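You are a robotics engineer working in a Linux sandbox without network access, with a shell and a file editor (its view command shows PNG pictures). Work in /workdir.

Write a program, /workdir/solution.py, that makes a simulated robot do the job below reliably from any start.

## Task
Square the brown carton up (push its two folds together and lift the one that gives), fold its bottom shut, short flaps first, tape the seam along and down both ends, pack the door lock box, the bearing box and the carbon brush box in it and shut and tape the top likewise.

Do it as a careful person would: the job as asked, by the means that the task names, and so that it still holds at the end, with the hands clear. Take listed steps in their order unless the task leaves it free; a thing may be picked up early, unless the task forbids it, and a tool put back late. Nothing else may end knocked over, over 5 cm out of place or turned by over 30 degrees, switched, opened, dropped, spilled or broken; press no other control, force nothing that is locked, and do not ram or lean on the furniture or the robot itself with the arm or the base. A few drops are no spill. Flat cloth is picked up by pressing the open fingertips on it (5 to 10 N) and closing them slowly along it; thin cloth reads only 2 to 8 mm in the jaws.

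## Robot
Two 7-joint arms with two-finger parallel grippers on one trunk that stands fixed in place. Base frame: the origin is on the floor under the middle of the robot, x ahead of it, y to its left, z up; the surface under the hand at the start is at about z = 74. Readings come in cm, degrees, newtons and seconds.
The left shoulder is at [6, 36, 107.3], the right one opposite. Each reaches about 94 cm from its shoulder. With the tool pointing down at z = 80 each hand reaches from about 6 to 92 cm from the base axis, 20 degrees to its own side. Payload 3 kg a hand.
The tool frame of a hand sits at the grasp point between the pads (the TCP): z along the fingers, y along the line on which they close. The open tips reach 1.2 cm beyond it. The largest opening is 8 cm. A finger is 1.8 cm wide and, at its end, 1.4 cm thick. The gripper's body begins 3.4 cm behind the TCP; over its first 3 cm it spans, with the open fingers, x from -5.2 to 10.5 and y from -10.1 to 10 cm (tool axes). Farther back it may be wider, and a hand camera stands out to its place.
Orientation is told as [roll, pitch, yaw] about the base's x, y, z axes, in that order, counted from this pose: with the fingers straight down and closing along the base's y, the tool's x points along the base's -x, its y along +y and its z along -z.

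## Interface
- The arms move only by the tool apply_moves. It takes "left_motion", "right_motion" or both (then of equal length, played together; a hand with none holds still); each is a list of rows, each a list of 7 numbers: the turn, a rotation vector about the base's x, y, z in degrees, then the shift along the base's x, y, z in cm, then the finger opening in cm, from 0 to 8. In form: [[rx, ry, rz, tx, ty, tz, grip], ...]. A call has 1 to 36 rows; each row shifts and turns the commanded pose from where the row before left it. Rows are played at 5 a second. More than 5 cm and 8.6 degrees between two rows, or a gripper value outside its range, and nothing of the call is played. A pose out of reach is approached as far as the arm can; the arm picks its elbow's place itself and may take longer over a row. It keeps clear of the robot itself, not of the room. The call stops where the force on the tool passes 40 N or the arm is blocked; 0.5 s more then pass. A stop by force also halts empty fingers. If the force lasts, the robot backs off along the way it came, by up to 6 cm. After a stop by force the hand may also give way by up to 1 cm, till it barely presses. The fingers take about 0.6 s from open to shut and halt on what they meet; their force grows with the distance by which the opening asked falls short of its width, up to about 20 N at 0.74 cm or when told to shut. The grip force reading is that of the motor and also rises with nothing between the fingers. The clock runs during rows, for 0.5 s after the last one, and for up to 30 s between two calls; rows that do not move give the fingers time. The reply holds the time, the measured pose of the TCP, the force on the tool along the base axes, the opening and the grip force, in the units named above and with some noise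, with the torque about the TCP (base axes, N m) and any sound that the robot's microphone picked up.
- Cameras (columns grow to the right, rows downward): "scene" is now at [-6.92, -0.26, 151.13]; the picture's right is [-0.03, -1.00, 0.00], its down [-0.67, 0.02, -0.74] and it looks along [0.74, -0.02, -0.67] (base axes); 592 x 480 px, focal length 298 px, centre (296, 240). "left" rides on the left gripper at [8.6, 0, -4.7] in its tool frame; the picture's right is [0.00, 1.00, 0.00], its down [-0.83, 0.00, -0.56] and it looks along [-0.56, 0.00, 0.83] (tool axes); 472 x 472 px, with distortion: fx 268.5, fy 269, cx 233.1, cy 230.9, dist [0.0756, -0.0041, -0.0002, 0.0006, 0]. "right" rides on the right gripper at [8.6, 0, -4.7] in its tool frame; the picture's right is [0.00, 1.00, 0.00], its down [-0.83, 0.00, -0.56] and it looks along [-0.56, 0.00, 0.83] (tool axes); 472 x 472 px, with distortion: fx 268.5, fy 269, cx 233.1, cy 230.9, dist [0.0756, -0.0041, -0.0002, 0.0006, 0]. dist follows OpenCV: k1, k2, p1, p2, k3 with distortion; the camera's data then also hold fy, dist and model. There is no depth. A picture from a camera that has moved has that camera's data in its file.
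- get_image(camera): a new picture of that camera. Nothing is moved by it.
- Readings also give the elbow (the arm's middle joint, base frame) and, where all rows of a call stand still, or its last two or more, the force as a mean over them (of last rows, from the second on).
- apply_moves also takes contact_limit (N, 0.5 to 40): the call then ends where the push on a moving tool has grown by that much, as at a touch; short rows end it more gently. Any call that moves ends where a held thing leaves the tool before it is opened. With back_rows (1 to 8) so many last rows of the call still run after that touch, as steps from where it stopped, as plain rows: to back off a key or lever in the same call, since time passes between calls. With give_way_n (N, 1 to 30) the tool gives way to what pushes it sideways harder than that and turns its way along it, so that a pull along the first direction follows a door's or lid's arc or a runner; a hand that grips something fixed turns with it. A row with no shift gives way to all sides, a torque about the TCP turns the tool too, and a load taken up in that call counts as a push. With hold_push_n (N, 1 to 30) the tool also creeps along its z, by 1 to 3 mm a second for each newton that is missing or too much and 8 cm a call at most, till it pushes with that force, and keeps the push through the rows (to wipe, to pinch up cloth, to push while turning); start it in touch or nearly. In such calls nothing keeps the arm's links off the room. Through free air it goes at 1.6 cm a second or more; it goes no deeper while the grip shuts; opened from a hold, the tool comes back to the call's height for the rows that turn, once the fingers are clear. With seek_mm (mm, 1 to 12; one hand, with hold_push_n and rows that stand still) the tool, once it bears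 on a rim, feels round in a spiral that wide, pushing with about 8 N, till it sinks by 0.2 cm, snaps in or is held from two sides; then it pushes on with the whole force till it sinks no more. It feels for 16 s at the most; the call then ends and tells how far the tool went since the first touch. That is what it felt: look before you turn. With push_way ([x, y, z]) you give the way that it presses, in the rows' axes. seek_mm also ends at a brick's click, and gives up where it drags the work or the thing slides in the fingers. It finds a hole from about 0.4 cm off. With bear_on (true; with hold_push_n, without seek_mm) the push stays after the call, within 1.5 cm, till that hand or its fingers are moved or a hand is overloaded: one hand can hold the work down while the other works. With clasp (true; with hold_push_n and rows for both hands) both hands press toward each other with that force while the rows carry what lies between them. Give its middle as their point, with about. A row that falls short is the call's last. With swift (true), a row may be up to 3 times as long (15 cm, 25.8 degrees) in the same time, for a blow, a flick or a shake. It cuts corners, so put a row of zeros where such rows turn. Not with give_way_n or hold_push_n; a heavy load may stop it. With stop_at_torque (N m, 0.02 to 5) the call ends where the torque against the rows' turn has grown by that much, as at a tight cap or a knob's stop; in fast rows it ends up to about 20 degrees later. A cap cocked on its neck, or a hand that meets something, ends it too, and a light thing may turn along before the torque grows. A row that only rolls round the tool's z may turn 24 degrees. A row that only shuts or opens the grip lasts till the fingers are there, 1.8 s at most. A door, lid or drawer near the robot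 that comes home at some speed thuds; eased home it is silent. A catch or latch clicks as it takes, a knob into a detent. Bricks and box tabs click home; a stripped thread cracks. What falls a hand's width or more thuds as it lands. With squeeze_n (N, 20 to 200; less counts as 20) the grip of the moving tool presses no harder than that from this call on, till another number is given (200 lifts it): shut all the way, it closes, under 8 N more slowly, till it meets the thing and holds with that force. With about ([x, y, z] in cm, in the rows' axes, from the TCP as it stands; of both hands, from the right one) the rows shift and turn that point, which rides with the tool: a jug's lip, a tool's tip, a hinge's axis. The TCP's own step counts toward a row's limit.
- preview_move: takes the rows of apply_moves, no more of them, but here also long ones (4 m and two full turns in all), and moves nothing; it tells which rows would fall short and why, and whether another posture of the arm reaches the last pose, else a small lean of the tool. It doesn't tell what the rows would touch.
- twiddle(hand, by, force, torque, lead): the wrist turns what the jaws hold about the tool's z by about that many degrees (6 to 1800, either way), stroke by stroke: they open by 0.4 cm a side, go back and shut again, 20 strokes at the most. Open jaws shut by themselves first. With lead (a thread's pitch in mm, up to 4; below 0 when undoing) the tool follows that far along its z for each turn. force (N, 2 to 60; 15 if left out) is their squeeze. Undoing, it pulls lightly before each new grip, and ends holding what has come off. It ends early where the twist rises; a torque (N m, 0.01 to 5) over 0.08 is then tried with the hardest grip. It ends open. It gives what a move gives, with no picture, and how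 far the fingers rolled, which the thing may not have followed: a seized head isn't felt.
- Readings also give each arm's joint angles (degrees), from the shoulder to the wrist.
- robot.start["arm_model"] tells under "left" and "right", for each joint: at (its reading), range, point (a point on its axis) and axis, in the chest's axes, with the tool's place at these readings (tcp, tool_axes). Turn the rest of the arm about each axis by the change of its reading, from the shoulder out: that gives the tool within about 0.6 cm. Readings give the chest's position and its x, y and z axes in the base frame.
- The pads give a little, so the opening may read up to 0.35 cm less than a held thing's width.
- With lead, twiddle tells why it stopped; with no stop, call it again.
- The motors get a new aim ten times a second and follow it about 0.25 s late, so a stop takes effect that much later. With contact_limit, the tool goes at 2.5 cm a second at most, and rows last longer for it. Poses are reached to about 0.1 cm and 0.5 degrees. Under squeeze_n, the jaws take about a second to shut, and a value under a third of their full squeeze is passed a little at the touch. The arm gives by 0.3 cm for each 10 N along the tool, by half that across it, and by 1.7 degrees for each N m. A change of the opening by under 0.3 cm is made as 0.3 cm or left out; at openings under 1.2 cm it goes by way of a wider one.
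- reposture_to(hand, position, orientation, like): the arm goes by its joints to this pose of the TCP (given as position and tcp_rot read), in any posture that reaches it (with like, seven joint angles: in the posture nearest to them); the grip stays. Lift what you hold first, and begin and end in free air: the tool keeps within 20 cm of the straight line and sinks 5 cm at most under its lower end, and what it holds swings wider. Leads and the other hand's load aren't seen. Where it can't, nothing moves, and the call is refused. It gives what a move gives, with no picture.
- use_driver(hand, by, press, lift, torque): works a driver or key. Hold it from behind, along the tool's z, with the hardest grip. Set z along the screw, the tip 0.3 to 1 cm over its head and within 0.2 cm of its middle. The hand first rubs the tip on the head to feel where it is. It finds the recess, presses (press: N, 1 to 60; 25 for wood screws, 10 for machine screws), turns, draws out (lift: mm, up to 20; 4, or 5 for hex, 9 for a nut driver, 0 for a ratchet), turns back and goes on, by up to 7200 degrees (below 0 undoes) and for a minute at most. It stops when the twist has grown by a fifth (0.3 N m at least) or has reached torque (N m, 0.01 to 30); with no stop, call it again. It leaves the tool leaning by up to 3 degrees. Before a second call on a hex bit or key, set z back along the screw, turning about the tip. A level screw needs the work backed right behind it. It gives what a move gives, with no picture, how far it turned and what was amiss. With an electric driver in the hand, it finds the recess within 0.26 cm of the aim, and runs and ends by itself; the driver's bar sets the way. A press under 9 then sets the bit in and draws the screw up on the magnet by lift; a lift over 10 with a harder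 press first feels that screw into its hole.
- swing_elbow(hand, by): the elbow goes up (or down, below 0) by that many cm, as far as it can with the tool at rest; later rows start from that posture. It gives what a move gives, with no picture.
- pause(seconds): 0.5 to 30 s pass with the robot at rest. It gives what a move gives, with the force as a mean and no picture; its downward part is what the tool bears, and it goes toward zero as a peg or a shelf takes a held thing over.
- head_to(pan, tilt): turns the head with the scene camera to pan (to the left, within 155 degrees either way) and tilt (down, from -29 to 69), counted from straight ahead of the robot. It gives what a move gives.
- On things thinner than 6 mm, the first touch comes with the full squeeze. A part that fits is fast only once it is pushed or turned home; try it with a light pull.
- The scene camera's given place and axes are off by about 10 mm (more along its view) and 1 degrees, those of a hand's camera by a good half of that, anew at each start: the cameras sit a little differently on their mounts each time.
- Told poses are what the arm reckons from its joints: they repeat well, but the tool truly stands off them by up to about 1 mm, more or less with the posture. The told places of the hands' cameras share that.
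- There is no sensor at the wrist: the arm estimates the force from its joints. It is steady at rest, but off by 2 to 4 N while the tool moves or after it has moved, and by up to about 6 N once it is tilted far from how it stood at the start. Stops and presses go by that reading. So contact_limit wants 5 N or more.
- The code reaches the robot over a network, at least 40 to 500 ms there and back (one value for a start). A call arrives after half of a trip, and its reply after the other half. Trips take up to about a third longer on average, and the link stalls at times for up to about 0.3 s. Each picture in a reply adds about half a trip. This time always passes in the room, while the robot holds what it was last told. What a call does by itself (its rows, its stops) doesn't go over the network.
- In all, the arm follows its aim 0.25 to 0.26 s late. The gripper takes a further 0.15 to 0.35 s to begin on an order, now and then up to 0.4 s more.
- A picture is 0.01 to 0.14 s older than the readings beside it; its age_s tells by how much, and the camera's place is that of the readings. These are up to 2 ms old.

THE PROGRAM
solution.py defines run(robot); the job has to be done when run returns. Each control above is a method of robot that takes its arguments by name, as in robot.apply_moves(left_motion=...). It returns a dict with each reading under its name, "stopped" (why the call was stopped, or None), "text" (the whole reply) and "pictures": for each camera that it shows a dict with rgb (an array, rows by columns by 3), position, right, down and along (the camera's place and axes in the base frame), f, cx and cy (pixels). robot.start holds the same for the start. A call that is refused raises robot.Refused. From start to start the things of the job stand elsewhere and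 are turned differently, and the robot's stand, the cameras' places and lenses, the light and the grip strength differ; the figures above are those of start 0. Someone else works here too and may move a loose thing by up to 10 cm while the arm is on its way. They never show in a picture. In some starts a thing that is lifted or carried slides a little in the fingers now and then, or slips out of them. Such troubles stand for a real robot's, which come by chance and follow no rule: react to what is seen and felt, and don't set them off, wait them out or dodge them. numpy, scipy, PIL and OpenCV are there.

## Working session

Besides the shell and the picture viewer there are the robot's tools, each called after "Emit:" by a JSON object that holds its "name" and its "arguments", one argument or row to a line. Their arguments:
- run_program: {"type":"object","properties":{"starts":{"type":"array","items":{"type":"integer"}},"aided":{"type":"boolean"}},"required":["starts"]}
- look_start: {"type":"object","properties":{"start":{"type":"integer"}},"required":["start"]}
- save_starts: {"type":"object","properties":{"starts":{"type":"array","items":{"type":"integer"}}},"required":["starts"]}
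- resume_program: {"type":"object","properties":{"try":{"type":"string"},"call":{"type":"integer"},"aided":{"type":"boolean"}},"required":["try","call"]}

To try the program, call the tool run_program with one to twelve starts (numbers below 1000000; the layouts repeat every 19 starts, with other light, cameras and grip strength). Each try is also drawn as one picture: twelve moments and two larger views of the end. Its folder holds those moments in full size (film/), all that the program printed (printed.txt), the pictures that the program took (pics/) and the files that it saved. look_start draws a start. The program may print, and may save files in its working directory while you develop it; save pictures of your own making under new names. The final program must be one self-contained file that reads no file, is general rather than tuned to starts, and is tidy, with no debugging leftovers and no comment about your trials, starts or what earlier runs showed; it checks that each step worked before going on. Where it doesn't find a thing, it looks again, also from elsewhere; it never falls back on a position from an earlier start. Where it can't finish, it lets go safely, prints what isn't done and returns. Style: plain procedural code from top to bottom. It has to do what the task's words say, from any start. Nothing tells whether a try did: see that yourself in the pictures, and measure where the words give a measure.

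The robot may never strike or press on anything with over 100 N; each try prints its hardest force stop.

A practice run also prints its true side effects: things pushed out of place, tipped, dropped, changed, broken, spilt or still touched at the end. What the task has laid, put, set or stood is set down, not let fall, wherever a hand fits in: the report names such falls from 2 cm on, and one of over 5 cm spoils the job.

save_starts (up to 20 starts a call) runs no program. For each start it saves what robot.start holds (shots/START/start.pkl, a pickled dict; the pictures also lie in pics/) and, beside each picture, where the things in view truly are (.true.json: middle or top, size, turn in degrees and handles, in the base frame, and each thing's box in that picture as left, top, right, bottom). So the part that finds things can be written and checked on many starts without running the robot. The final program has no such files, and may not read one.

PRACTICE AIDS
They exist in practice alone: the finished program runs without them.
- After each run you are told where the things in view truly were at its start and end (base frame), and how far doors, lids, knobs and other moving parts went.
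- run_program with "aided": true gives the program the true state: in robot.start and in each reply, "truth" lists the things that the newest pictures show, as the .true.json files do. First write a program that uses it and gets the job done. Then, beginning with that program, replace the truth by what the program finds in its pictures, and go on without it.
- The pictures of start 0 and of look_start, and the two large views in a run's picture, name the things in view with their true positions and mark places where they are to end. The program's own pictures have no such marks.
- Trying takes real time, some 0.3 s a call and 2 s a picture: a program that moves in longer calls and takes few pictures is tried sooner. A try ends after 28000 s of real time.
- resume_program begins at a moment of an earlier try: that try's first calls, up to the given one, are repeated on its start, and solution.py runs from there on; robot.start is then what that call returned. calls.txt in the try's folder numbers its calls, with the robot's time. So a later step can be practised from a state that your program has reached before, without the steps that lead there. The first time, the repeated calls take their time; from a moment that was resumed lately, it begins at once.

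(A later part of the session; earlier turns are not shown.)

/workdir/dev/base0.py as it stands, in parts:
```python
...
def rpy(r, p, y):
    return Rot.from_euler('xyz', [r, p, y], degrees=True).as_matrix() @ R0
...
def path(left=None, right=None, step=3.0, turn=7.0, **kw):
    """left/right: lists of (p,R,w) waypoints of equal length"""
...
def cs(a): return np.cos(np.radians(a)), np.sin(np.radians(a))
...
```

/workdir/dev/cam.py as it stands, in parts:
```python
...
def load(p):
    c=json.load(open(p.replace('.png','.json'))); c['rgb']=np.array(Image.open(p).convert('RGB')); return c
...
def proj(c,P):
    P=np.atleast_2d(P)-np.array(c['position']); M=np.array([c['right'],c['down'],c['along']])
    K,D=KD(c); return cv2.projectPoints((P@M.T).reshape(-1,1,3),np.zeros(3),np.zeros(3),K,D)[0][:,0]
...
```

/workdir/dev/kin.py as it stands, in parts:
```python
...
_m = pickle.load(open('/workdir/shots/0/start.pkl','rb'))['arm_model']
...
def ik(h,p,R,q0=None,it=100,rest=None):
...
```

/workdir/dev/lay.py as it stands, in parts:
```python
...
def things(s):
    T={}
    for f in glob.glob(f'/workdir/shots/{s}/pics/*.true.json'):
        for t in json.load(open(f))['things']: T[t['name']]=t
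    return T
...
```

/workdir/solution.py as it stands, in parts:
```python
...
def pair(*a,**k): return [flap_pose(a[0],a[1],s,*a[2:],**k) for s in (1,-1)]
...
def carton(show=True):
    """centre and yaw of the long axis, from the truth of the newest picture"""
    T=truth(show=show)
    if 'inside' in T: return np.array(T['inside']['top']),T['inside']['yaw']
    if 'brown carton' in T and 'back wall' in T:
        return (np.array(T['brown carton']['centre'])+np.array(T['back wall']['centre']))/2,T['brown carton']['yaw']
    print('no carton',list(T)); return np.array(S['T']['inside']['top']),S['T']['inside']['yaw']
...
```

View /tmp/m.png

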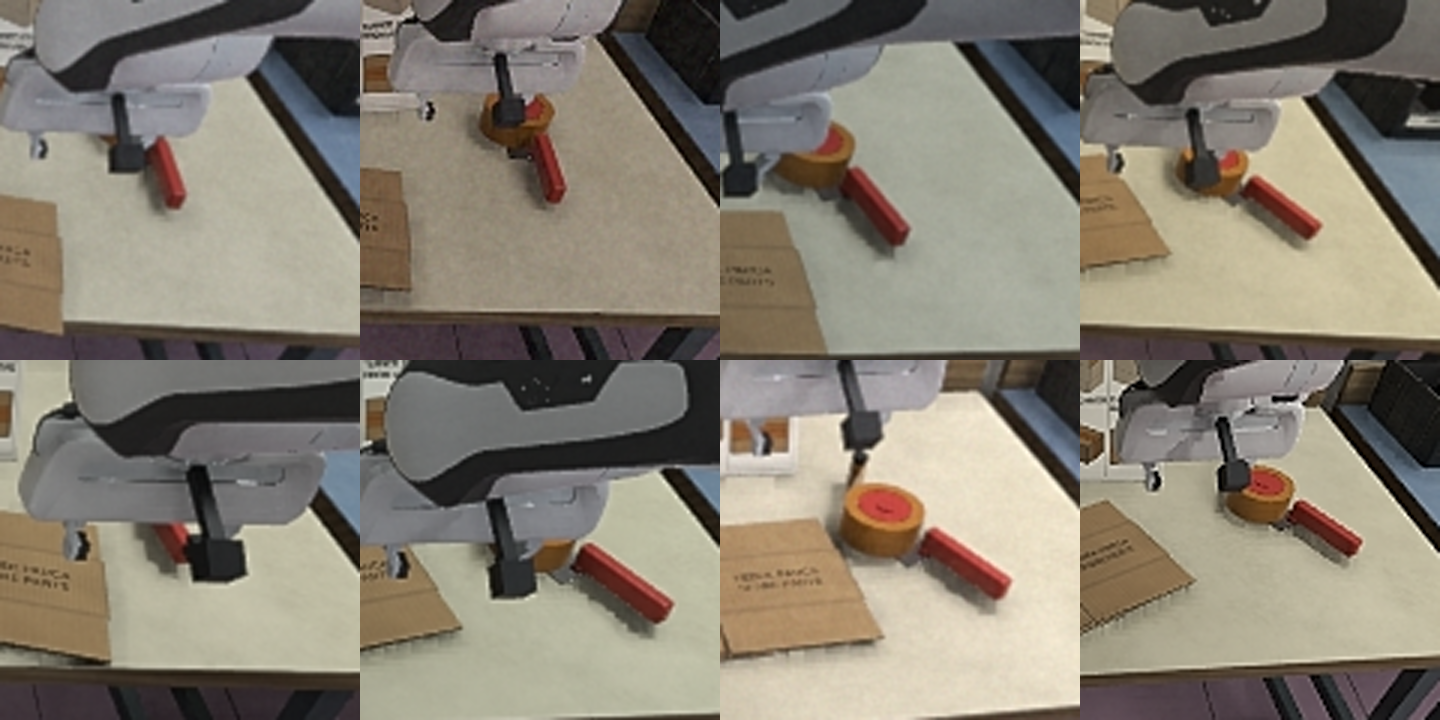

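```bash
cd /workdir; for r in 020 021 022 023 024 025; do echo "=== $r"; awk '/^def run/{f=1} f' runs/${r}_start7/solution.py; done; cat runs/024_start7/printed.txt | sed -E "s/\{[^}]*\}//" | cut -c1-250 | head -30
```

```text
=== 020
def run(robot):
    init(robot); S['right'][2]=0; S['left'][0]=S['left'][0]-Z*1.0
    c=np.array([67.35,-6.6,91.4]); ya=-2.8
    def G(x,z,el,y=0): return gun(c+rotz(ya)@[x,y,z],el,ya)
    def rol(): print('roller',(rotz(-ya)@(pos('right')+rpy(*S['r']['right_tcp_rot'])@ROLLER-c)).round(2),force('right'),S['r']['right_moment'],force('left'))
    path(right=[([62,-45,105],None)])
    path(right=[G(8,4,60,-25),G(14,4,80,-15),G(14,4,80)]);st();truth()
    print(S['r']['right_joint angles'],S['r']['left_joint angles'])
    path(right=[G(14,-5,80)]);rol();truth()
    path(right=[G(10.5,-5,80)],contact_limit=6,step=0.4);rol();truth()
    robot.get_image(camera='left')
=== 021
def run(robot):
    init(robot); S['right'][2]=0
    c=np.array([67.35,-6.6,91.4]); ya=-2.8
    def G(x,z,el,y=0): return gun(c+rotz(ya)@[x,y,z],el,ya)
    def rol(): print('roller',(rotz(-ya)@(pos('right')+rpy(*S['r']['right_tcp_rot'])@ROLLER-c)).round(2),force('right'),S['r']['right_moment'],force('left'),S['r'].get('sound'))
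    path(right=[G(10.3,-5,80)],step=0.4);rol()
    for x,z,el in [(10.3,-3,80),(10.3,-1,80),(10.3,0,78),(10.2,0.5,76),(9,0.6,72),(7,0.6,68),(5,0.6,65),(3,0.6,65)]:
        path(right=[G(x,z,el)],step=0.5,turn=2);rol()
    print(S['r']['text'])
    path(left=[(pos('left')+[-4,0,3],None),(pos('left')+[-8,20,8],None)]);rol()
    p,R=campose(c+[17,22,9],c+[8,0,-1],[1,0,0.3])
    path(left=[(p,R,8)]);st()
    truth('left')
=== 022
def run(robot):
    init(robot); S['right'][2]=0
    c=np.array([66.9,-6.55,91.4]); ya=-2.8
    def G(x,z,el,y=0): return gun(c+rotz(ya)@[x,y,z],el,ya)
    def rol(): print('roller',(rotz(-ya)@(pos('right')+rpy(*S['r']['right_tcp_rot'])@ROLLER-c)).round(2),force('right'),S['r']['right_moment'][1],S['r']['right_gripper_width'],force('left'),[l for l in S['r']['text'].split('\n') if 'heard' in l])
    R=rotz(ya)@frame([0,-cs(42)[0],-cs(42)[1]],Y)
    def L(z,y=5.8): return at(c+rotz(ya)@[-1,y,z],R,[0.9,0,1.2],8)
    path(left=[(pos('left')+[0,10,8],None)])
    p=L(8,14)[0]
    take(robot.reposture_to(hand='left',position=list(p),orientation=list(to_rpy(R)),like=[-10,30,0,100,0,60,90]));sync('left');print(S['r']['left_joint angles'])
    path(left=[L(2)]);path(left=[L(-1.1)],step=0.5);rol()
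    for x,z,el in [(0,0.5,58),(-3,0.5,52),(-6,0.5,48),(-9,0.5,45),(-10.3,0.5,42),(-10.8,0,40),(-10.8,-1,38),(-10.8,-3,38),(-10.8,-5,38)]:
        path(right=[G(x,z,el)],step=0.7,turn=2);rol()
    truth()
    print(S['r']['right_joint angles'],list(S['r']))
=== 023
def run(robot):
    init(robot); S['right'][2]=0
    c=np.array([66.9,-6.55,91.4]); ya=-2.8
    def G(x,z,el,y=0): return gun(c+rotz(ya)@[x,y,z],el,ya)
    def rol(): print('roller',(rotz(-ya)@(pos('right')+rpy(*S['r']['right_tcp_rot'])@ROLLER-c)).round(2).tolist(),force('right'),S['r']['right_moment'][1],S['r']['right_gripper_width'],S['r'].get('heard'))
    for x,z,el in [(-11,0.5,40),(-11.7,0.2,38),(-12,-0.5,36),(-11.8,-1.2,35),(-11.3,-2,35),(-11.1,-3,35),(-11.0,-4,35),(-11.0,-5,35),(-11.0,-6,35)]:
        path(right=[G(x,z,el)],step=0.7,turn=2);rol()
    truth()
    for el in (40,45,50,55,60,65):
        path(right=[G(-11.0,-6,el)],step=0.7,turn=2);rol()
    truth()
=== 024
def run(robot):
    init(robot); S['right'][2]=0
    c=np.array([66.9,-6.55,91.4]); ya=-2.8
    path(right=[(pos('right')+[-4,0,0],None)],step=1);st()
    path(right=[(pos('right')+[0,-22,8],None)]);st()
    path(left=[(pos('left')+[0,10,10],None)]);truth()
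    u=rotz(23)@X; g=np.array([73.4,-60.8,75.9])+u*5.8; R=frame(-Z,-u)
    path(right=[([62,-50,98],R),(g+Z*10,R),(g+Z*2,R)]);st()
    path(right=[(g,R)],step=0.5);st();path(right=[(g,R,5)]);path(right=[(g+Z*15,R,5)]);truth()
    p,R=campose(c+[-27,0,14],c+[-5,0,-3],-Z)
    path(right=[([55,-35,110],None),(p,R,8)]);truth('right')
    p,R=campose(c+[16,-4,24],c+[7,0,0],X+Y*0.0)
    take(robot.reposture_to(hand='right',position=list(p),orientation=list(to_rpy(R))));sync('right');truth('right')
=== 025
def run(robot):
    init(robot)
    c=np.array([66.9,-5.8,86.1])
    path(right=[([70,-35,112],None)],left=[([62,15,108],None)])
    for h,g,like in zip(('left','right'),clasp(c+Z*12,-3,14,-45),([-6,44,18,103,88,76,93],[-22,44,25,105,77,77,94])):
        take(robot.reposture_to(hand=h,position=list(g[0]),orientation=list(to_rpy(g[1]))));sync(h);print(S['r'][h+'_joint angles'])
    quarter(c,-3,7.38,-45,[67,-12,84.3],0,92)
    quarter([67-1,-12,85.6],0,7.38,-70,[68,-12,80.4],0,92)
 t 293.6 | l [66.2, -0.42, 92.79] F[1.5, -0.4, 23.9] M[-0.04, 0.24, -0.32] w7.96 | r [41.92, -4.47, 100.28] F[-1.5, 2.2, -6.6] M[0.28, 0.26, -0.06] w2.18
 t 296.2 | l [66.2, -0.4, 92.79] F[0.5, 0.9, 24.4] M[-0.01, 0.26, -0.3] w7.96 | r [41.97, -26.45, 108.26] F[-1.0, 1.4, -5.5] M[0.2, 0.36, -0.05] w2.18
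     ('inside', [66.6, -5.8, 90.6], -3.0, None) ('red tape ', [45.8, -27.7, 106.8], -4.0, 90)
 t 305.5 | l [66.2, 9.55, 101.75] F[3.2, 0.1, -0.3] M[-0.11, 0.15, -0.36] w7.96 | r [78.75, -58.62, 78.01] F[-0.7, 0.5, -3.5] M[-0.21, -0.07, 0.1] w2.18
 t 307.2 | l [66.19, 9.55, 101.76] F[3.0, 0.1, -0.1] M[-0.09, 0.14, -0.35] w7.96 | r [78.79, -58.57, 76.11] F[-0.4, 0.4, 0.2] M[0.0, -0.39, 0.03] w2.18
     ('inside', [66.6, -5.8, 90.6], -3.0, None) ('red tape ', [81.3, -55.5, 76.9], 24.0, 0)
     ('brown car', [66.2, -12.9, 86.1], -3.0, 90) ('inside', [66.6, -5.8, 90.6], -3.0, None)
     ('brown car', [66.2, -12.9, 86.1], -3.0, 90) ('inside', [66.6, -5.8, 90.6], -3.0, None)
```

```bash
cd /workdir; python3 - <<'EOF'
import sys; sys.path.insert(0,'dev')
from kin import *
from kin import _m
print(_m['left']['range'])
exec(open('dev/base0.py').read())
for z in (75.7,80,90,100,110,120):
    q=None
    for d in np.arange(70,90,0.5):
        q,e,a=ik('left',np.array([6+d*cs(-20)[0],36+d*cs(-20)[1],z]),rpy(0,0,0),q)
        if e>0.1 or a>0.5: print(z,d,q.round(0)); break
EOF
```

```text
[[-164.0, 164.0], [-99.0, 99.0], [-164.0, 164.0], [6.0, 174.0], [-164.0, 164.0], [-33.0, 179.0], [-209.0, 119.0]]
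75.7 80.5 [20. 83. -0. 29.  0. 67. 20.]
80 81.0 [20. 79. -0. 29.  0. 71. 20.]
90 81.0 [20. 73.  0. 27. -0. 80. 20.]
100 80.0 [20. 63. -0. 29.  0. 87. 20.]
110 77.5 [20. 56. -0. 28.  0. 95. 20.]
120 73.0 [ 20.  47.   1.  28.  -1. 104.  20.]
```

```bash
mkdir -p /workdir/dev/p && cd /workdir/dev/p && cat > a_head.py <<'EOF'
"""Square up a flat carton, tape its bottom, pack three boxes in it and tape its top.

Lengths are in cm and angles in degrees. A pose is (position, rotation matrix, finger opening).
A site is (position on the floor, yaw): a frame with x away from the robot and y to its left.
"""
import cv2
import numpy as np
from scipy.optimize import least_squares
from scipy.spatial.transform import Rotation

X, Y, Z = np.eye(3)
BASE = (np.zeros(3), 0.0)
SIDE = {'left': 1, 'right': -1}
TABLE = 74.0
SAFE = 108.0                                # tool height that clears the carton with its flaps up
REACH = 78.5                                # level distance from a shoulder for an upright tool
CAMERA = np.array([8.6, 0.0, -4.7])         # hand camera in the tool frame

LONG, SHORT = 10.15, 7.2                    # from the carton's middle to its end and side walls
BOARD, WALL, FLAP = 0.35, 10.1, 7.1         # board thickness, wall height, flap length
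BOTTOM_RIM, TOP_RIM = 91.2, 84.25           # height of the long flaps' hinges, bottom up and top up
FLARE = -50.0                               # lean of the top flaps once they are bent out of the way
BOXES = {'door lock box': (9.2, 5.2, 4.0), 'bearing box': (5.2, 5.2, 2.0), 'carbon brush box': (7.5, 4.0, 2.6)}
ROLLER = np.array([-17.9, -3.5, -1.0])      # the held gun's roller in the tool frame

state = {}


class Trouble(Exception):
    """A step did not work."""


class Slipped(Trouble):
    """A held thing left the fingers."""


# ---------------------------------------------------------------- geometry

def cos(angle):
    return np.cos(np.radians(angle))


def sin(angle):
    return np.sin(np.radians(angle))


def unit(vector):
    return np.asarray(vector, float) / np.linalg.norm(vector)


def turn_about(axis, angle):
    return Rotation.from_rotvec(unit(axis) * angle, degrees=True).as_matrix()


def rotz(angle):
    return np.array([[cos(angle), -sin(angle), 0], [sin(angle), cos(angle), 0], [0, 0, 1]])


def wrap(angle, period=360):
    return (angle + period / 2) % period - period / 2


def axes(z, x):
    """Tool rotation with the fingers along z and the camera's side toward x."""
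    z = unit(z)
    x = unit(x - z * (np.asarray(x) @ z))
    return np.column_stack([x, np.cross(z, x), z])


def upright(yaw=0.0, lean=0.0):
    """Fingers down, the camera's side at the back, leaning forward by lean."""
    return rotz(yaw) @ axes([sin(lean), 0, -cos(lean)], -X)


def pose(point, rotation, opening, part=(0, 0, 0)):
    """The pose that brings a part of the tool to a point."""
    return np.asarray(point, float) - rotation @ np.asarray(part, float), rotation, opening


def raised(target, by):
    return target[0] + Z * by, target[1], target[2]


def opened(target, opening):
    return target[0], target[1], opening


def site_at(x, y, yaw):
    return np.array([x, y, 0.0]), float(yaw)


def point_on(site, point):
    return site[0] + np.asarray(point, float) @ rotz(site[1]).T


def pose_on(site, target):
    return point_on(site, target[0]), rotz(site[1]) @ target[1], target[2]


def between(site, goal, share):
    return site[0] + (goal[0] - site[0]) * share, site[1] + (goal[1] - site[1]) * share


def stretch(hand, point):
    """Level distance of a point from a hand's shoulder."""
    return np.hypot(point[0] - 6, point[1] - 36 * SIDE[hand])


def gap_to(points, site, size):
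    """Least level distance of points from a rectangle, below 0 inside it."""
    over = np.abs((np.atleast_2d(points) - site[0]) @ rotz(site[1]))[:, :2] - np.array(size[:2]) / 2
    return (np.linalg.norm(np.maximum(over, 0), axis=1) + np.minimum(over.max(axis=1), 0)).min()


def footprint(site, size):
    steps = np.linspace(-0.5, 0.5, 5)
    return point_on(site, [[a * size[0], b * size[1], 0] for a in steps for b in steps])


# ---------------------------------------------------------------- moving

def measured(hand):
    reply = state['reply']
    rotation = Rotation.from_euler('xyz', reply[hand + '_tcp_rot'], degrees=True).as_matrix() @ upright()
    return np.array(reply[hand + '_position'], float), rotation, state[hand][2]


def push(hand):
    return np.array(state['reply'][hand + '_wrist_force'], float)


def width(hand):
    return state['reply'][hand + '_gripper_width']


def wait(seconds):
    state['reply'] = state['robot'].pause(seconds=seconds)


def go(left=None, right=None, site=BASE, step=3.5, turn=7.5, **options):
    """Move through lists of poses given on a site. Tells whether a touch ended the move early."""
    paths = {hand: [state[hand]] + [pose_on(site, p) for p in path]
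             for hand, path in (('left', left), ('right', right)) if path}
    rows = {hand: [] for hand in paths}
    for i in range(1, len(left or right) + 1):
        legs = {hand: (Rotation.from_matrix(path[i][1] @ path[i - 1][1].T).as_rotvec(degrees=True),
                       path[i][0] - path[i - 1][0], path[i][2]) for hand, path in paths.items()}
        count = max(1, *(int(np.ceil(max(np.linalg.norm(spin) / turn, np.linalg.norm(shift) / step) - 1e-6))
                         for spin, shift, _ in legs.values()))
        for hand, (spin, shift, opening) in legs.items():
            rows[hand] += [[*map(float, spin / count), *map(float, shift / count), float(opening)]] * count
    stopped, state['heard'] = None, ''
    for first in range(0, max(map(len, rows.values())), 36):
        motions = {hand + '_motion': hand_rows[first:first + 36] for hand, hand_rows in rows.items()}
        state['reply'] = state['robot'].apply_moves(**motions, **options)
        state['heard'] += str(state['reply'].get('heard') or '')
        stopped = state['reply']['stopped']
        if stopped:
            break
    missed = 0
    for hand, path in paths.items():
        state[hand] = path[-1]
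        missed = max(missed, np.linalg.norm(measured(hand)[0] - path[-1][0]))
    if stopped or missed > 2.5 or 'hold_push_n' in options:
        for hand in paths:
            state[hand] = measured(hand)
    if stopped and 'left the tool' in stopped:
        raise Slipped(stopped)
    if stopped and 'as much as was asked' not in stopped:
        raise Trouble(stopped)
    if not stopped and missed > 2.5 and 'hold_push_n' not in options:
        raise Trouble('a hand fell %.0f cm short of its aim' % missed)
    return bool(stopped)


def go_both(pairs, site, **options):
    return go([pair[0] for pair in pairs], [pair[1] for pair in pairs], site, **options)


def travel(left=None, right=None, site=BASE, height=SAFE):
    """Bring hands that are in free air to poses: up to a clear height, across and down."""
    paths = {}
    for hand, target in (('left', left), ('right', right)):
        if target:
            start = state[hand] = measured(hand)
            target = pose_on(site, target)
            paths[hand] = [raised(start, max(0, height - start[0][2])),
                           raised(target, max(0, height - target[0][2])), target]
    go(**paths, step=4.5)


def rest_pose(hand):
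    return pose([44, 40 * SIDE[hand] - 5, SAFE], upright(), 8)


def grip(hand, opening):
    go(**{hand: [opened(state[hand], opening)] * 3})


def gaze(target, heading, distance, lean=0.0, opening=8):
    """The pose from which a hand's camera has a target clear of the fingers in its picture."""
    rotation = upright(heading, lean)
    return pose(target, rotation, opening, CAMERA + distance * np.array([-sin(24), 0, cos(24)]))
EOF
cat > c_steps.py <<'EOF'


# ---------------------------------------------------------------- the boxes

def box_grips(box, obstacles):
    """Upright grips on a box with the room that each leaves beside the fingers, the best first."""
    site, size = box
    grips = []
    for quarter in range(4):
        length, across = (size[0], size[1]) if quarter % 2 == 0 else (size[1], size[0])
        yaw = wrap(site[1] + 90 * quarter)
        if across > 6 or not -125 <= yaw <= 85:
            continue
        for shift in (0, -0.2 * length, 0.2 * length):
            for opening in (min(8, across + 2.6), across + 1.2):
                point = point_on((site[0], yaw), [shift, 0, max(TABLE + 1.7, TABLE + size[2] - 1.2)])
                fingers = point_on((point, yaw), [[x, side * (opening / 2 + y), 0]
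                                                  for x in (-0.9, 0.9) for y in (0, 1, 2) for side in (-1, 1)])
                room = min([1.0] + [gap_to(fingers, *other) for other in obstacles])
                cost = abs(yaw + 20) / 400 + abs(shift) / 8 - opening / 6 - room
                if stretch('left', point) <= REACH:
                    grips.append((cost, room, pose(point, upright(yaw), opening)))
    return [grip[1:] for grip in sorted(grips, key=lambda grip: grip[0])]


def end_grips(box, obstacles):
    """Leaning grips on one end of a long box; once the tool is upright, the other end hangs low."""
    site, size = box
    grips = []
    for yaw in (wrap(site[1]), wrap(site[1] + 180)):
        point = point_on((site[0], yaw), [size[0] / 2 - 1.6, 0, TABLE + size[2] - 0.6])
        rotation = upright(yaw, -22)
        fingers = point_on((point, yaw), [[x, side * y, 0] for x in (-1, 2) for y in (3.8, 5.8) for side in (-1, 1)])
        if -135 <= yaw <= 90 and stretch('left', point - 22 * rotation[:, 2]) <= REACH - 2:
            grips.append((min([1.0] + [gap_to(fingers, *other) for other in obstacles]), pose(point, rotation, 7.6)))
    return sorted(grips, key=lambda grip: -grip[0])


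def others(name):
    return [thing for other, thing in state['on table'].items() if other != name]


def slide(hand, press, site, goal):
    """Press the fingertips on a light thing at a pose on its site and slide it to another site."""
    go(**{hand: [raised(press, 1.0)]}, site=site, step=2)
    go(**{hand: [raised(press, -0.6)]}, site=site, step=0.2, contact_limit=6)
    press = raised(press, state[hand][0][2] - press[0][2])
    go(**{hand: [pose_on(between(site, goal, share), press) for share in np.linspace(0, 1, 9)]},
       step=1.2, turn=3, hold_push_n=7)
    go(**{hand: [raised(state[hand], 5)]}, step=2)


def draw_box_near(name):
    site, size = state['on table'][name]
    heading = np.degrees(np.arctan2(site[0][1] - 36, site[0][0] - 6))
    start = (site[0], heading)
    far = stretch('left', site[0]) - (REACH - 3)
    goals = [(site[0] - rotz(heading + aside) @ X * far / cos(aside), heading) for aside in (0, -25, 25, -45, 45)]
    goal = max(goals, key=lambda goal: min([2.0] + [gap_to(footprint((goal[0], site[1]), size), *other)
                                                    for other in others(name)]))
    press = pose([0, 0, TABLE + size[2]], upright(0, 30), 1.0, (0.9, 0, 1.2))
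    travel(left=raised(press, 5), site=start, height=90)
    slide('left', press, start, goal)
    state['on table'][name] = ((goal[0], site[1]), size)


def take_box(name, grips_of):
    """Grip a box and lift it a little. Gives the grip, or None where there is no grip of that kind."""
    for _ in range(8):
        box = find_box(name)
        if stretch('left', box[0][0]) > REACH - 0.5:
            draw_box_near(name)
            continue
        grips = grips_of(box, others(name))
        if not grips or (grips_of is end_grips and grips[0][0] < 0.2):
            return None
        target = grips[0][1]
        travel(left=raised(target, 8), height=88)
        if not box_is_at(name, box):
            continue
        go(left=[raised(target, 3)])
        if go(left=[target], step=0.5, contact_limit=12):
            go(left=[raised(target, 8)])
            continue
        grip('left', 0)
        if min(abs(width('left') - side) for side in box[1][:2]) < 0.7:
            return opened(target, 0)
        go(left=[target] * 3 + [raised(target, 8)])
    raise Trouble('the %s could not be gripped' % name)


def out_of_the_way(site, size):
    corners = footprint(site, size)
    local = (corners - state['spot'][0]) @ rotz(state['spot'][1])
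    return local[:, 1].min() >= 29 or local[:, 0].min() >= 23


def parking_site(name):
    """A free place near the table's front edge, beside the room that the hands need at the carton."""
    size = state['on table'][name][1]
    best = None
    for x in np.arange(-8, 24, 1.0):
        for y in np.arange(31, 48, 1.0):
            for yaw in (0, 90):
                site = (point_on(state['spot'], [x, y, 0]), state['spot'][1] + yaw)
                corners = footprint(site, size)
                if stretch('left', site[0]) > REACH - 2 or not out_of_the_way(site, size) or not on_table(corners, 1.5):
                    continue
                room = min([3.2] + [gap_to(corners, *other) for other in others(name)])
                cost = x + 0.2 * y + yaw / 90 - 12 * room
                if room > 0.8 and (best is None or cost < best[0]):
                    best = cost, site
    if best is None:
        raise Trouble('there is no room to put the %s aside' % name)
    return best[1]


def put_aside(name):
    for _ in range(4):
        try:
            held = take_box(name, box_grips)
            site, size = state['on table'][name]
            goal = parking_site(name)
            spins = [goal[1] - site[1] + 180 * k for k in range(-2, 3)]
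            yaw = np.degrees(np.arctan2(-held[1][1, 0], -held[1][0, 0]))
            spin = min(spins, key=lambda spin: abs(yaw + spin + 30))
            local = (held[0] - site[0], held[1], 0)
            way = [pose_on(between((site[0], 0), (goal[0], spin), share), local) for share in np.linspace(0, 1, 4)]
            go(left=[raised(held, 2)], step=1)
            go(left=[raised(p, 4.7) for p in way] + [raised(way[-1], 1)], step=3)
            go(left=[raised(way[-1], 0.05)], step=0.4)
            kept = width('left') > 1
            opening = min(8, width('left') + 1.6)
            go(left=[opened(way[-1], opening)] * 4 + [raised(opened(way[-1], opening), 10)])
            if kept:
                state['on table'][name] = (goal, size)
                return
        except Slipped:
            print('the %s slipped from the fingers' % name)
            go(left=[raised(opened(state['left'], 8), 10)])
    raise Trouble('the %s could not be put aside' % name)


def make_room():
    names = sorted(BOXES, key=lambda name: -state['on table'][name][0][0][1])
    names.sort(key=lambda name: stretch('left', state['on table'][name][0][0]) > REACH - 0.5)
    for name in names:
        if not out_of_the_way(*state['on table'][name]):
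            put_aside(name)
    travel(left=rest_pose('left'), height=95)


def pack(name, site, ahead, height):
    """Set a box down in the carton with the upright tool that far past its middle and at that height."""
    for _ in range(4):
        try:
            held = take_box(name, end_grips if name == 'door lock box' else box_grips)
            if held is None:
                put_aside(name)
                continue
            box_site, size = state['on table'][name]
            if name != 'door lock box':
                ahead_now = ahead - (held[0] - box_site[0]) @ held[1][:, 0]
                target = pose([ahead_now, 0, max(80.45, height + held[0][2] - TABLE)], upright(), 0)
            else:
                target = pose([ahead, 0, height], upright(), 0)
            go(left=[raised(held, 2)], step=1)
            travel(left=raised(target, 14), site=site, height=97)
            go(left=[raised(target, 2)], site=site, step=2)
            if width('left') < 1:
                raise Slipped()
            go(left=[target], site=site, step=0.3, contact_limit=7)
            free = opened(state['left'], min(8, width('left') + 2))
            go(left=[free] * 4 + [raised(free, 16)], step=2.5)
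        except Slipped:
            print('the %s slipped from the fingers' % name)
            go(left=[raised(opened(state['left'], 8), 10)])
        if box_is_packed(name, site):
            del state['on table'][name]
            return
    raise Trouble('the %s is not in the carton' % name)


# ---------------------------------------------------------------- squaring the carton up

def bring_flat_carton(flat):
    """Slide the flat carton to the working spot. Its site lies under the middle of its lower wall."""
    middle = np.array([0, -7.0, 0])
    for _ in range(5):
        flat = find_flat(flat)
        off = (flat[0] - state['spot'][0]) @ rotz(state['spot'][1])
        if abs(off[0]) < 2 and abs(off[1]) < 2 and abs(flat[1] - state['spot'][1]) < 7:
            return flat
        start = (point_on(flat, middle), flat[1])
        goal = (point_on(state['spot'], middle), state['spot'][1])
        press = pose([-1, 0, TABLE + 1.0], upright(), 8, (0, 0, 1.2))
        travel(right=raised(press, 5), site=start, height=95)
        slide('right', press, start, goal)
        flat = state['spot']
    raise Trouble('the flat carton could not be brought into reach')


def square_up(flat):
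    # Squeeze the two folds together; the right one gives and is led up along its arc.
    rotation = axes([0, -sin(4), -cos(4)], Y)

    def squeeze(inward, fold, height):
        return (pose([0, 10 - inward, TABLE + 0.3], rotation, 0, (-0.9, 0, 1.2)),
                pose([0, -fold + inward, TABLE + height], rotation, 0, (0.9, 0, 1.2)))

    def arc(angle, inward):
        return squeeze(inward, 10 + 14 * cos(angle), 14 * sin(angle) - 0.3)

    apart = squeeze(-1.5, 24, 0.2)
    travel(raised(apart[0], 6), raised(apart[1], 6), flat, height=95)
    go_both([apart], flat, step=1.2)
    go_both([squeeze(0, 24, 0.2)], flat, step=0.4)
    go_both([squeeze(0.2 * i, 24, 0.2 + 0.15 * i) for i in range(1, 9) for _ in range(2)], flat)
    note('squeezed')
    go_both([arc(*step) for step in ((10, 0.9), (15, 0.6), (20, 0.45), (30, 0.35), (40, 0.3), (50, 0.3))], flat, step=0.5)
    note('lifted')
    go(right=[arc(angle, 0)[1] for angle in (40, 30, 20)] + [squeeze(0, 26, 4)[1]], site=flat, step=1)
    go_both([squeeze(-2, 24, 4), (raised(squeeze(-3, 24, 4)[0], 14), raised(squeeze(-3, 24, 4)[1], 10))], flat)
    note('released')

    # With the left hand as a stop, the right one rolls the walls on and past square, since they spring back.
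    def stop(y, height=0.3):
        return pose([0, y, TABLE + height], axes([0, -cos(40), -sin(40)], Z), 0, (-0.9, 0, 1.2))

    def roll(angle, lift, back=0.0):
        fold = 10 + 14 * cos(angle) + BOARD * sin(angle)
        point = [0, -fold + 5.4 - back, TABLE + 0.7 + 14 * sin(angle) + lift]
        return pose(point, axes([0, sin(20), -cos(20)], -X), 4.5, (0, 2.25, 1.2))

    go([pose_on(BASE, (raised(stop(13), 14)[0], upright(), 0)), stop(13, 10)],
       [raised(roll(20, 0, 3), 10), raised(roll(20, 0, 3), 6)], flat)
    go([stop(12.3), stop(10.8)], [roll(20, 0.4, 2.5), roll(20, 0.2, 1.2)], flat, step=1)
    go(right=[roll(20, 0.2)] + [roll(angle, np.interp(angle, [60, 70, 80], [0.1, -0.1, -0.5])) for angle in range(30, 81, 10)],
       site=flat, step=0.7)
    note('80')
    go(left=[stop(14, 3), stop(22, 22)], site=flat)
    go(right=[roll(angle, -0.5) for angle in (90, 100, 110, 120, 130, 139)], site=flat, step=0.7)
    note('over')
    go(right=[roll(angle, -0.3) for angle in (130, 120, 110, 100, 90)] + [roll(90, 3, 1.5), roll(90, 8, 3)], site=flat, step=0.9)
    return find_carton(flat, 'lying')


# ---------------------------------------------------------------- turning the carton

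def clasp(point, half, roll):
    """Both hands on the walls that face sideways, that far from a point and rolled about the line between them."""
    up = turn_about(Y, roll) @ Z
    return [pose(point + side * half * Y, axes(-side * cos(25) * Y - sin(25) * up, up), 6, (0.9, 0, 1.2))
            for side in (1, -1)]


def tip_over(site, half, point, roll, goal, height):
    """Take the carton between both hands, tip it away from the robot by a quarter turn and set it down."""
    point = np.array(point, float)
    tight = half - 0.5
    travel(*clasp(point + Z * 10, half + 3.5, roll), site)
    go_both([clasp(point, half + 2.5, roll), clasp(point, half + 0.8, roll)], site, step=2.5)
    go_both([clasp(point, tight, roll)], site, step=0.3)
    note('clasped')
    go_both([clasp(point * [1, 1, 0] + Z * 92, tight, roll)], site, step=1.5)
    go_both([[pose_on(between(site, goal, share), hand) for hand in clasp(point * [1 - share, 1, 0] + Z * 92, tight, roll + 90 * share)]
             for share in np.linspace(0, 1, 19)[1:]], BASE, turn=5.5)
    note('tipped')
    go_both([clasp(Z * (height + 1), tight, roll + 90)], goal, step=1.5)
    go_both([clasp(Z * height, tight, roll + 90), clasp(Z * height, half + 0.8, roll + 90)], goal, step=0.4)
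    go_both([clasp(Z * height, half + 2.5, roll + 90), clasp(Z * (height + 10), half + 3.5, roll + 90)], goal)


def spin(site, half, rim, lean):
    """Pinch the near flap and turn the carton on the table until that flap is on the right."""
    def pinch(opening, back=0.0):
        along = Z * cos(lean) - X * sin(lean)
        return pose(-X * half + Z * rim + along * (5.5 + back), axes(-along, Y), opening)

    goal = (state['spot'][0], state['spot'][1] + 90)
    travel(rest_pose('left'), pose_on(site, pinch(4, 7)))
    go(right=[pinch(4)], site=site, step=2)
    grip('right', 0)
    if width('right') < 0.1:
        go(right=[pinch(4)] * 3 + [pinch(4, 7)], site=site)
        raise Trouble('the flap was not caught')
    go(right=[raised(pose_on(between(site, goal, share), pinch(0)), 0.1) for share in np.linspace(0, 1, 19)[1:]], turn=5)
    go(right=[pinch(4)] * 3 + [pinch(4, 7)], site=goal)
    return state['spot']


# ---------------------------------------------------------------- the flaps

def on_flaps(half, hinge, angle, radius, lean, up=0.0, gap=0.9):
    """Each hand with its inner finger at the flap on its side, which leans inward by angle."""
    poses = []
    for side in (1, -1):
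        out = Y * side
        along, face = Z * cos(angle) - out * sin(angle), out * cos(angle) + Z * sin(angle)
        point = out * half + Z * (hinge + up) + along * radius + face * gap
        poses.append(pose(point, axes(-Z * cos(lean) - out * sin(lean), -X), 8, (0, -side * 4.7, 0.5)))
    return poses


def fold_short_flaps(site, rim, lean):
    """Fold them far into the carton, so that they spring back to level."""
    def at(angle, up=0.0):
        radius = np.interp(angle, [-75, -50, 0, 90, 170], [8, 6.5, 4, 3, 3.2])
        return on_flaps(LONG, rim - BOARD, angle, radius, np.interp(angle, [-50, 0, 100, 160], [35, 20, 20, 0]), up)

    first = int(lean) - 30
    travel(*at(first, 8), site)
    go_both([at(first)], site, step=2)
    go_both([at(angle) for angle in range(first + 10, 171, 10)], site, step=1)
    note('short in')
    go_both([at(angle) for angle in range(160, 70, -10)] + [at(60, 12)], site, step=1.5)


def fold_long_flaps(site, rim, lean):
    """Crease them level; they spring back half way."""
    def at(angle, up=0.0):
        return on_flaps(SHORT, rim, angle, np.interp(angle, [-75, -50, 0, 90], [8, 6.5, 5, 3.5]), 35, up)

    first = int(lean) - 30
    travel(*at(first, 9), site)
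    go_both([at(first)], site, step=2)
    go_both([at(angle) for angle in [*range(first + 10, 81, 10), 88]], site, step=1)
    note('long in')
    go_both([at(60), at(30), at(0), at(0, 10)], site, step=1.5)


def bend_flaps_out(site, half, hinge):
    def at(angle, up=0.0, gap=-0.9):
        return on_flaps(half, hinge, angle, 4.8, 20, up, gap)

    travel(*at(12, 9, -1.2), site)
    go_both([at(12, 0, -1.2)], site, step=2)
    go_both([at(angle) for angle in range(0, -101, -10)], site, step=1.2)
    go_both([at(-80), at(-60), at(-40), at(-25), at(-25, 9)], site, step=1.5)


def straddle(rim, height):
    """The left hand over the near end of the seam, one fingertip on each long flap."""
    return pose([-6.5, 0, rim + 0.2 + height], upright(0, 40), 7, (0.9, 0, 1.2))


# ---------------------------------------------------------------- the tape

def take_gun():
    """Grip the gun by the neck of its handle. Gives the grip."""
    for _ in range(6):
        gun = find_gun()
        target = pose_on(gun, pose([0, 0, TABLE + 1.9], upright(), 5))
        travel(right=raised(target, 9), height=92)
        if not gun_is_at(gun):
            continue
        go(right=[raised(target, 3)])
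        if not go(right=[target], step=0.5, contact_limit=12):
            grip('right', 0)
            wait(0.5)
            if 1.8 < width('right') < 2.7:
                return opened(target, 0)
        go(right=[opened(state['right'], 5)] * 3 + [raised(target, 9)])
    raise Trouble('the tape gun could not be gripped')


def roller_at(rim, x, z, slope, y=0.0):
    """The gun on the seam with its roller at a place relative to the middle of the shut top."""
    return pose([x, y, rim + 0.2 + z], axes(Y, [-cos(slope), 0, sin(slope)]), 0, ROLLER)


def tape_seam(site, rim):
    def at(x, z, slope, y=0.0):
        return roller_at(rim, x, z, slope, y)

    held = take_gun()
    drawn_back = pose([60, held[0][1], 100], held[1], 0)
    go(right=[raised(held, 3)], step=1)
    go(right=[raised(held, 12), drawn_back, pose_on(site, at(6, 6, 60, -25))])
    note('gun up', 'right')
    go(right=[at(13, 5, 80, -12), at(13, 5, 80), at(13, -5, 80)], site=site, step=3)
    go(right=[at(10.6, -5, 80)], site=site, step=0.4)
    note('far wall', 'left')
    go(right=[at(10.6, -1, 80), at(10.5, 0, 78), at(10.3, 0.5, 76), at(9, 0.6, 72), at(7, 0.6, 68), at(3, 0.6, 65)],
       site=site, step=0.5, turn=2)
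    note('third', 'left')

    def beside(height, y=5.8):
        return pose([-1, y, rim + 0.2 + height], axes([0, -cos(42), -sin(42)], Y), 8, (0.9, 0, 1.2))

    away = straddle(rim, 3)
    go(left=[(away[0] - X * 3, away[1], 7), pose([-12, 16, rim + 8], upright(-40, 45), 8), beside(6, 10), beside(2)], site=site)
    go(left=[beside(-1.0)], site=site, step=0.5)
    note('beside')
    go(right=[at(0, 0.5, 58), at(-6, 0.5, 48), at(-10.3, 0.5, 42), at(-11.3, 0.4, 40), at(-12, 0.1, 38), at(-12.3, -0.6, 36)],
       site=site, step=0.7, turn=2)
    note('corner', 'right')
    go(right=[at(-12, -1.3, 35), at(-11.4, -2, 35), at(-11.1, -3, 35), at(-11.1, -6.3, 35)], site=site, step=0.5, turn=2)
    note('near wall')
    go(right=[at(-11.1, -6.3, 45)], site=site, turn=2)
    note('cut')
    go(right=[at(-15, -6.3, 45)], site=site, step=1)
    go(right=[at(-15, 3, 45, -22)], site=site)
    go(left=[beside(3), beside(10, 14)], site=site)
    go(right=[drawn_back, raised(held, 10), raised(held, 1.5)], step=3)
    go(right=[held], step=0.4)
    go(right=[opened(held, 5)] * 4 + [raised(opened(held, 5), 14)])


def shut_and_tape(site, rim, lean):
    fold_short_flaps(site, rim, lean)
    site = find_carton(site, 'short in', rim, lean)
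    site = spin(site, SHORT, rim, lean)
    site = find_carton(site, 'spun', rim, lean)
    fold_long_flaps(site, rim, lean)
    site = find_carton(site, 'roof', rim)
    travel(left=straddle(rim, 9), site=site)
    go(left=[straddle(rim, -1.0)], site=site, step=0.6)
    note('straddled')
    site = find_carton(site, 'shut', rim, hands=('right',))
    tape_seam(site, rim)
    return find_carton(site, 'shut', rim)


# ---------------------------------------------------------------- the job

def do_job():
    flat = survey()
    spot = state['spot']
    make_room()
    flat = bring_flat_carton(flat)
    del state['on table']['carton']
    site = square_up(flat)
    tip_over(site, LONG + BOARD / 2, [0, 0, 82.3], -45, spot, 86.15 + 0.0)
    site = find_carton(spot, 'open', BOTTOM_RIM)
    site = shut_and_tape(site, BOTTOM_RIM, 0)
    ahead = (point_on(spot, [2, 0, 0]), spot[1])
    tip_over(site, SHORT + BOARD / 2, [0, 0, 86.1], -45, ahead, 84.3)
    site = find_carton(ahead, 'on end')
    tip_over(site, SHORT + BOARD / 2, [-1, 0, 85.6], -70, (point_on(spot, [1.3, 0, 0]), spot[1]), 80.3)
    site = find_carton(spot, 'upright', TOP_RIM)
    bend_flaps_out(site, SHORT, TOP_RIM)
    site = find_carton(site, 'long out', TOP_RIM)
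    site = spin(site, LONG, TOP_RIM - BOARD, 0)
    site = find_carton(site, 'long out spun', TOP_RIM)
    bend_flaps_out(site, LONG, TOP_RIM - BOARD)
    site = find_carton(site, 'open', TOP_RIM, FLARE)
    travel(right=rest_pose('right'))
    pack('door lock box', site, 2.4, 80.35)
    pack('bearing box', site, 0.9, 78.5)
    pack('carbon brush box', site, 0.9, 80.5)
    site = find_carton(site, 'open', TOP_RIM, FLARE)
    shut_and_tape(site, TOP_RIM, FLARE)
    travel(rest_pose('left'), rest_pose('right'))


def run(robot):
    state.update(robot=robot, reply=robot.start, left=(None, None, 8), right=(None, None, 8))
    state.update(left=measured('left'), right=measured('right'))
    try:
        do_job()
    except Trouble as trouble:
        print('not done:', trouble)
        note('trouble')
EOF
cat > b_truth.py <<'EOF'


# ---------------------------------------------------------------- dev: truth instead of vision
import pickle
EDGES = pickle.loads(%r)
LOG = []
def snap(cam, tag, **meta):
    r = state['robot'].get_image(camera=cam)
    T = {t['name'].replace('brown carton ', ''): t for t in r.get('truth', [])}
    pic = dict(r['pictures'][cam])
    pic['rgb'] = cv2.imencode('.png', pic['rgb'])[1]
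    LOG.append(dict(tag=tag, cam=cam, pic=pic, truth=T, reply={k: v for k, v in r.items() if k not in ('pictures', 'text', 'truth')}, **meta))
    pickle.dump(LOG, open('log.pkl', 'wb'))
    return T
def flaps(T):
    return ' '.join(''.join(w[0] + w[1] * (w in ('back', 'bottom')) for w in k.split()) + '=%%.0f' %% t['now'] for k, t in sorted(T.items()) if 'now' in t)
def note(tag, cam=None):
    r = state['reply']
    print(tag, 't%%.0f' %% r['time'], *["| %%s %%s F%%s w%%s q%%s" %% (h[0], np.round(r[h + '_position'], 1).tolist(), np.round(r[h + '_wrist_force']).astype(int).tolist(), r[h + '_gripper_width'], np.round(r[h + '_joint angles']).astype(int).tolist()) for h in SIDE], state.get('heard'))
    if cam: print('   ', flaps(snap(cam, 'note ' + tag)))
def as_box(t):
    return site_at(*t['centre'][:2], t['yaw']), tuple(t['size'])
def as_gun(t):
    return (np.array([*t['handles'][0][:2], 0]) + rotz(t['yaw']) @ X * 5.8, t['yaw'])
def as_flat(t):
    return site_at(*t['centre'][:2], t['yaw'] + 90)
def on_table(points, margin):
    return points[:, 0].min() > state['edge'] + margin and points[:, 1].max() < state['left edge'] - margin
def survey():
    travel(gaze([74, 15, TABLE], -10, 52, 5), gaze([74, -42, TABLE], 0, 52, 5))
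    T = {**snap('left', 'survey'), **snap('right', 'survey'), **snap('scene', 'survey')}
    key = min(EDGES, key=lambda k: np.linalg.norm(np.array(k) - np.r_[T['door lock box']['centre'][:2], T['bearing box']['centre'][:2]]))
    state['edge'], state['left edge'] = EDGES[key]
    flat = as_flat(T['brown carton'])
    state['on table'] = {n: as_box(T[n]) for n in BOXES}
    state['on table']['carton'] = ((point_on(flat, [0, -7, 0]), flat[1]), (24.3, 34))
    state['gun'] = as_gun(T['red tape gun'])
    g = T['red tape gun']
    reach = point_on(state['gun'], [[7, 9.5, 0], [-12, 2, 0], [19, -2, 0]])[:, 1].max()
    y = max(reach + 33, min(-6, state['left edge'] - 44))
    state['spot'] = site_at(state['edge'] + 12, y, 0)
    print('spot', state['spot'], 'edges', EDGES[key], 'gun reach', reach)
    return flat
def find_box(name):
    site, size = state['on table'][name]
    heading = np.degrees(np.arctan2(site[0][1] - 36, site[0][0] - 6))
    travel(left=gaze(site[0] + Z * 76, heading, 28, 5), height=92)
    T = snap('left', 'box', name=name)
    if name not in T: T = snap('scene', 'box', name=name)
    state['on table'][name] = as_box(T[name])
    print(name, T[name]['centre'], T[name]['yaw'], T[name]['tilt'])
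    return state['on table'][name]
def box_is_at(name, box):
    T = snap('left', 'box near', name=name)
    return name in T and np.linalg.norm(as_box(T[name])[0][0] - box[0][0]) < 0.5
def box_is_packed(name, site):
    T = snap('left', 'packed', name=name)
    print('packed?', [(n, T[n]['centre'], T[n]['yaw'], T[n]['tilt']) for n in BOXES if n in T], site)
    return name in T and np.linalg.norm(as_box(T[name])[0][0] - site[0]) < 9
def find_gun():
    travel(right=gaze(state['gun'][0] + Z * 77, state['gun'][1], 32, 0), height=100)
    T = snap('right', 'gun')
    state['gun'] = as_gun(T['red tape gun']); print('gun', state['gun'], T['red tape gun']['tilt'])
    return state['gun']
def gun_is_at(gun):
    T = snap('right', 'gun near')
    return 'red tape gun' not in T or np.linalg.norm(as_gun(T['red tape gun'])[0] - gun[0]) < 0.5
def find_flat(flat):
    c = point_on(flat, [0, -7, TABLE])
    travel(right=gaze(c + X * 2, 20, 42, 0), height=95)
    T = snap('right', 'flat')
    if 'brown carton' not in T: T = snap('scene', 'flat')
    print('flat', as_flat(T['brown carton']), flaps(T))
    return as_flat(T['brown carton'])
def find_carton(site, shape, rim=0, lean=0, hands=('left', 'right')):
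    travel(**{h: gaze(site[0] + Z * (max(rim, 84) - 4), -55 * SIDE[h], 45, 12) for h in hands})
    T = {}
    for h in hands: T.update(snap(h, 'carton', shape=shape, rim=rim, lean=lean, guess=site))
    if 'brown carton' not in T or 'back wall' not in T: T.update(snap('scene', 'carton', shape=shape, rim=rim, lean=lean, guess=site))
    P = lambda k: np.array(T[k]['centre'])
    if 'brown carton' in T and 'back wall' in T: c = (P('brown carton') + P('back wall')) / 2
    elif 'left wall' in T and 'right wall' in T: c = (P('left wall') + P('right wall')) / 2
    elif 'inside' in T and shape not in ('lying', 'on end'): c = np.array(T['inside']['top'])
    else: c = site[0]; print('no truth', list(T))
    if shape == 'on end' and 'brown carton' in T and 'back wall' in T:
        d = P('brown carton') - P('back wall'); yaw = np.degrees(np.arctan2(d[1], d[0]))
    else: yaw = T['brown carton']['yaw'] if 'brown carton' in T else T['inside']['yaw'] if 'inside' in T else site[1]
    new = site_at(c[0], c[1], wrap(yaw, 90))
    print('== %%s t%%.0f' %% (shape, state['reply']['time']), np.round(c, 1), 'moved', np.round(new[0] - site[0], 1)[:2], 'yaw', new[1], flaps(T), 'q', *[np.round(state['reply'][h + '_joint angles']).astype(int).tolist() for h in SIDE])
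    return new
EOF
cd /workdir; cat > dev/edges.py <<'EOF'
import sys,pickle; sys.path.insert(0,'dev')
from lay import *
E={}
for s in range(19):
    T=things(s); c=cam.load(f'shots/{s}/pics/000_scene.png')
    xs=np.arange(40,100,0.25);ys=np.arange(-20,60,0.25)
    P=np.stack([*np.meshgrid(xs,ys,indexing='ij'),np.full((len(xs),len(ys)),74.)],-1).reshape(-1,3)
    uv=cam.proj(c,P).reshape(len(xs),len(ys),2).astype(np.float32)
    im=cv2.remap(c['rgb'],uv[...,0],uv[...,1],cv2.INTER_LINEAR).astype(float)[...,1]
    prof=np.median(im[:,(ys>0)&(ys<25)],1); g=np.diff(cv2.GaussianBlur(prof[:,None],(1,5),1)[:,0]); ex=xs[np.argmax(g*(xs[1:]<64))]
    prof=np.median(im[(xs>ex+2)&(xs<ex+14)],0); g=np.diff(cv2.GaussianBlur(prof[:,None],(1,5),1)[:,0]); ey=ys[np.argmin(g*(ys[1:]>22))]
    # correct by the offset of the boxes
    offs=[]
    for n in ('door lock box','bearing box','carbon brush box'):
        t=T[n]; ctr=np.array(t['centre']); u,v=cam.proj(c,ctr)[0].round().astype(int)
        p=c['rgb'][v-22:v+23,u-22:u+23].astype(float)+8; ref=np.median(p.reshape(-1,3),0); l=np.log(p/ref)
        m={'door lock box':l[...,2]-l[...,0]>0.5,'bearing box':(l[...,1]-l[...,2]>0.6)&(l[...,0]-l[...,1]<0.45),'carbon brush box':l[...,0]-l[...,1]>0.7}[n]
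        k,lab,st,_=cv2.connectedComponentsWithStats(cv2.dilate(m.astype(np.uint8),np.ones((3,3))))
        if k<2: continue
        x,y,w,h,_=st[1+np.argmax(st[1:,4])]
        offs.append(ctr-cam.onz(c,u-22+x+(w-1)/2,v-22+y+(h-1)/2,ctr[2]))
    o=np.median(offs,0)
    E[tuple(T['door lock box']['centre'][:2]+T['bearing box']['centre'][:2])]=(round(float(ex+o[0]),1),round(float(ey+o[1]),1))
    print(s,ex,ey,o.round(1)[:2],list(E.values())[-1])
pickle.dump(E,open('dev/edges.pkl','wb'))
EOF
python3 dev/edges.py; cat > dev/build.py <<'EOF'
import sys
rd=lambda n:open('/workdir/dev/p/'+n).read()
mode=sys.argv[1]
if mode=='truth': s=rd('a_head.py')+rd('b_truth.py')%open('/workdir/dev/edges.pkl','rb').read()+rd('c_steps.py')
elif mode=='check': s=rd('a_head.py')+rd('b_vision.py')+rd('c_steps.py')+rd('d_check.py')
else: s=rd('a_head.py')+rd('b_vision.py')+rd('c_steps.py')
if len(sys.argv)>2: s+='\n'+sys.stdin.read()
compile(s,'solution.py','exec'); open('/workdir/solution.py','w').write(s)
EOF
python3 dev/build.py truth
```

```text
0 55.75 28.0 [0.7 1. ] (56.5, 29.0)
1 52.5 33.5 [0.1 0.2] (52.6, 33.7)
2 49.25 38.75 [ 3.7 -1. ] (52.9, 37.8)
3 51.0 29.25 [ 1.7 -0.7] (52.7, 28.5)
4 50.75 43.0 [ 2.5 -4.2] (53.2, 38.8)
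5 52.0 44.5 [-0.6 -0. ] (51.4, 44.5)
6 60.0 41.75 [ 2.5 -3. ] (62.5, 38.8)
7 48.75 39.25 [ 3.9 -0.5] (52.6, 38.7)
8 52.0 44.25 [0.6 1.1] (52.6, 45.3)
9 54.0 39.75 [-3.3 -0.7] (50.7, 39.1)
10 50.75 38.25 [ 1.2 -0.1] (52.0, 38.1)
11 50.5 35.0 [ 0.7 -1.3] (51.2, 33.7)
12 50.75 47.5 [1.8 1.6] (52.6, 49.1)
13 51.0 49.5 [ 0.9 -0.7] (51.9, 48.8)
14 53.25 36.0 [-2.  -1.6] (51.3, 34.4)
15 51.5 41.75 [0.7 2.1] (52.2, 43.8)
16 50.5 36.75 [ 1.4 -3.1] (51.9, 33.7)
17 55.25 40.25 [ 0.6 -1.3] (55.9, 38.9)
18 52.0 30.0 [-1.3 -0.2] (50.7, 29.8)
```

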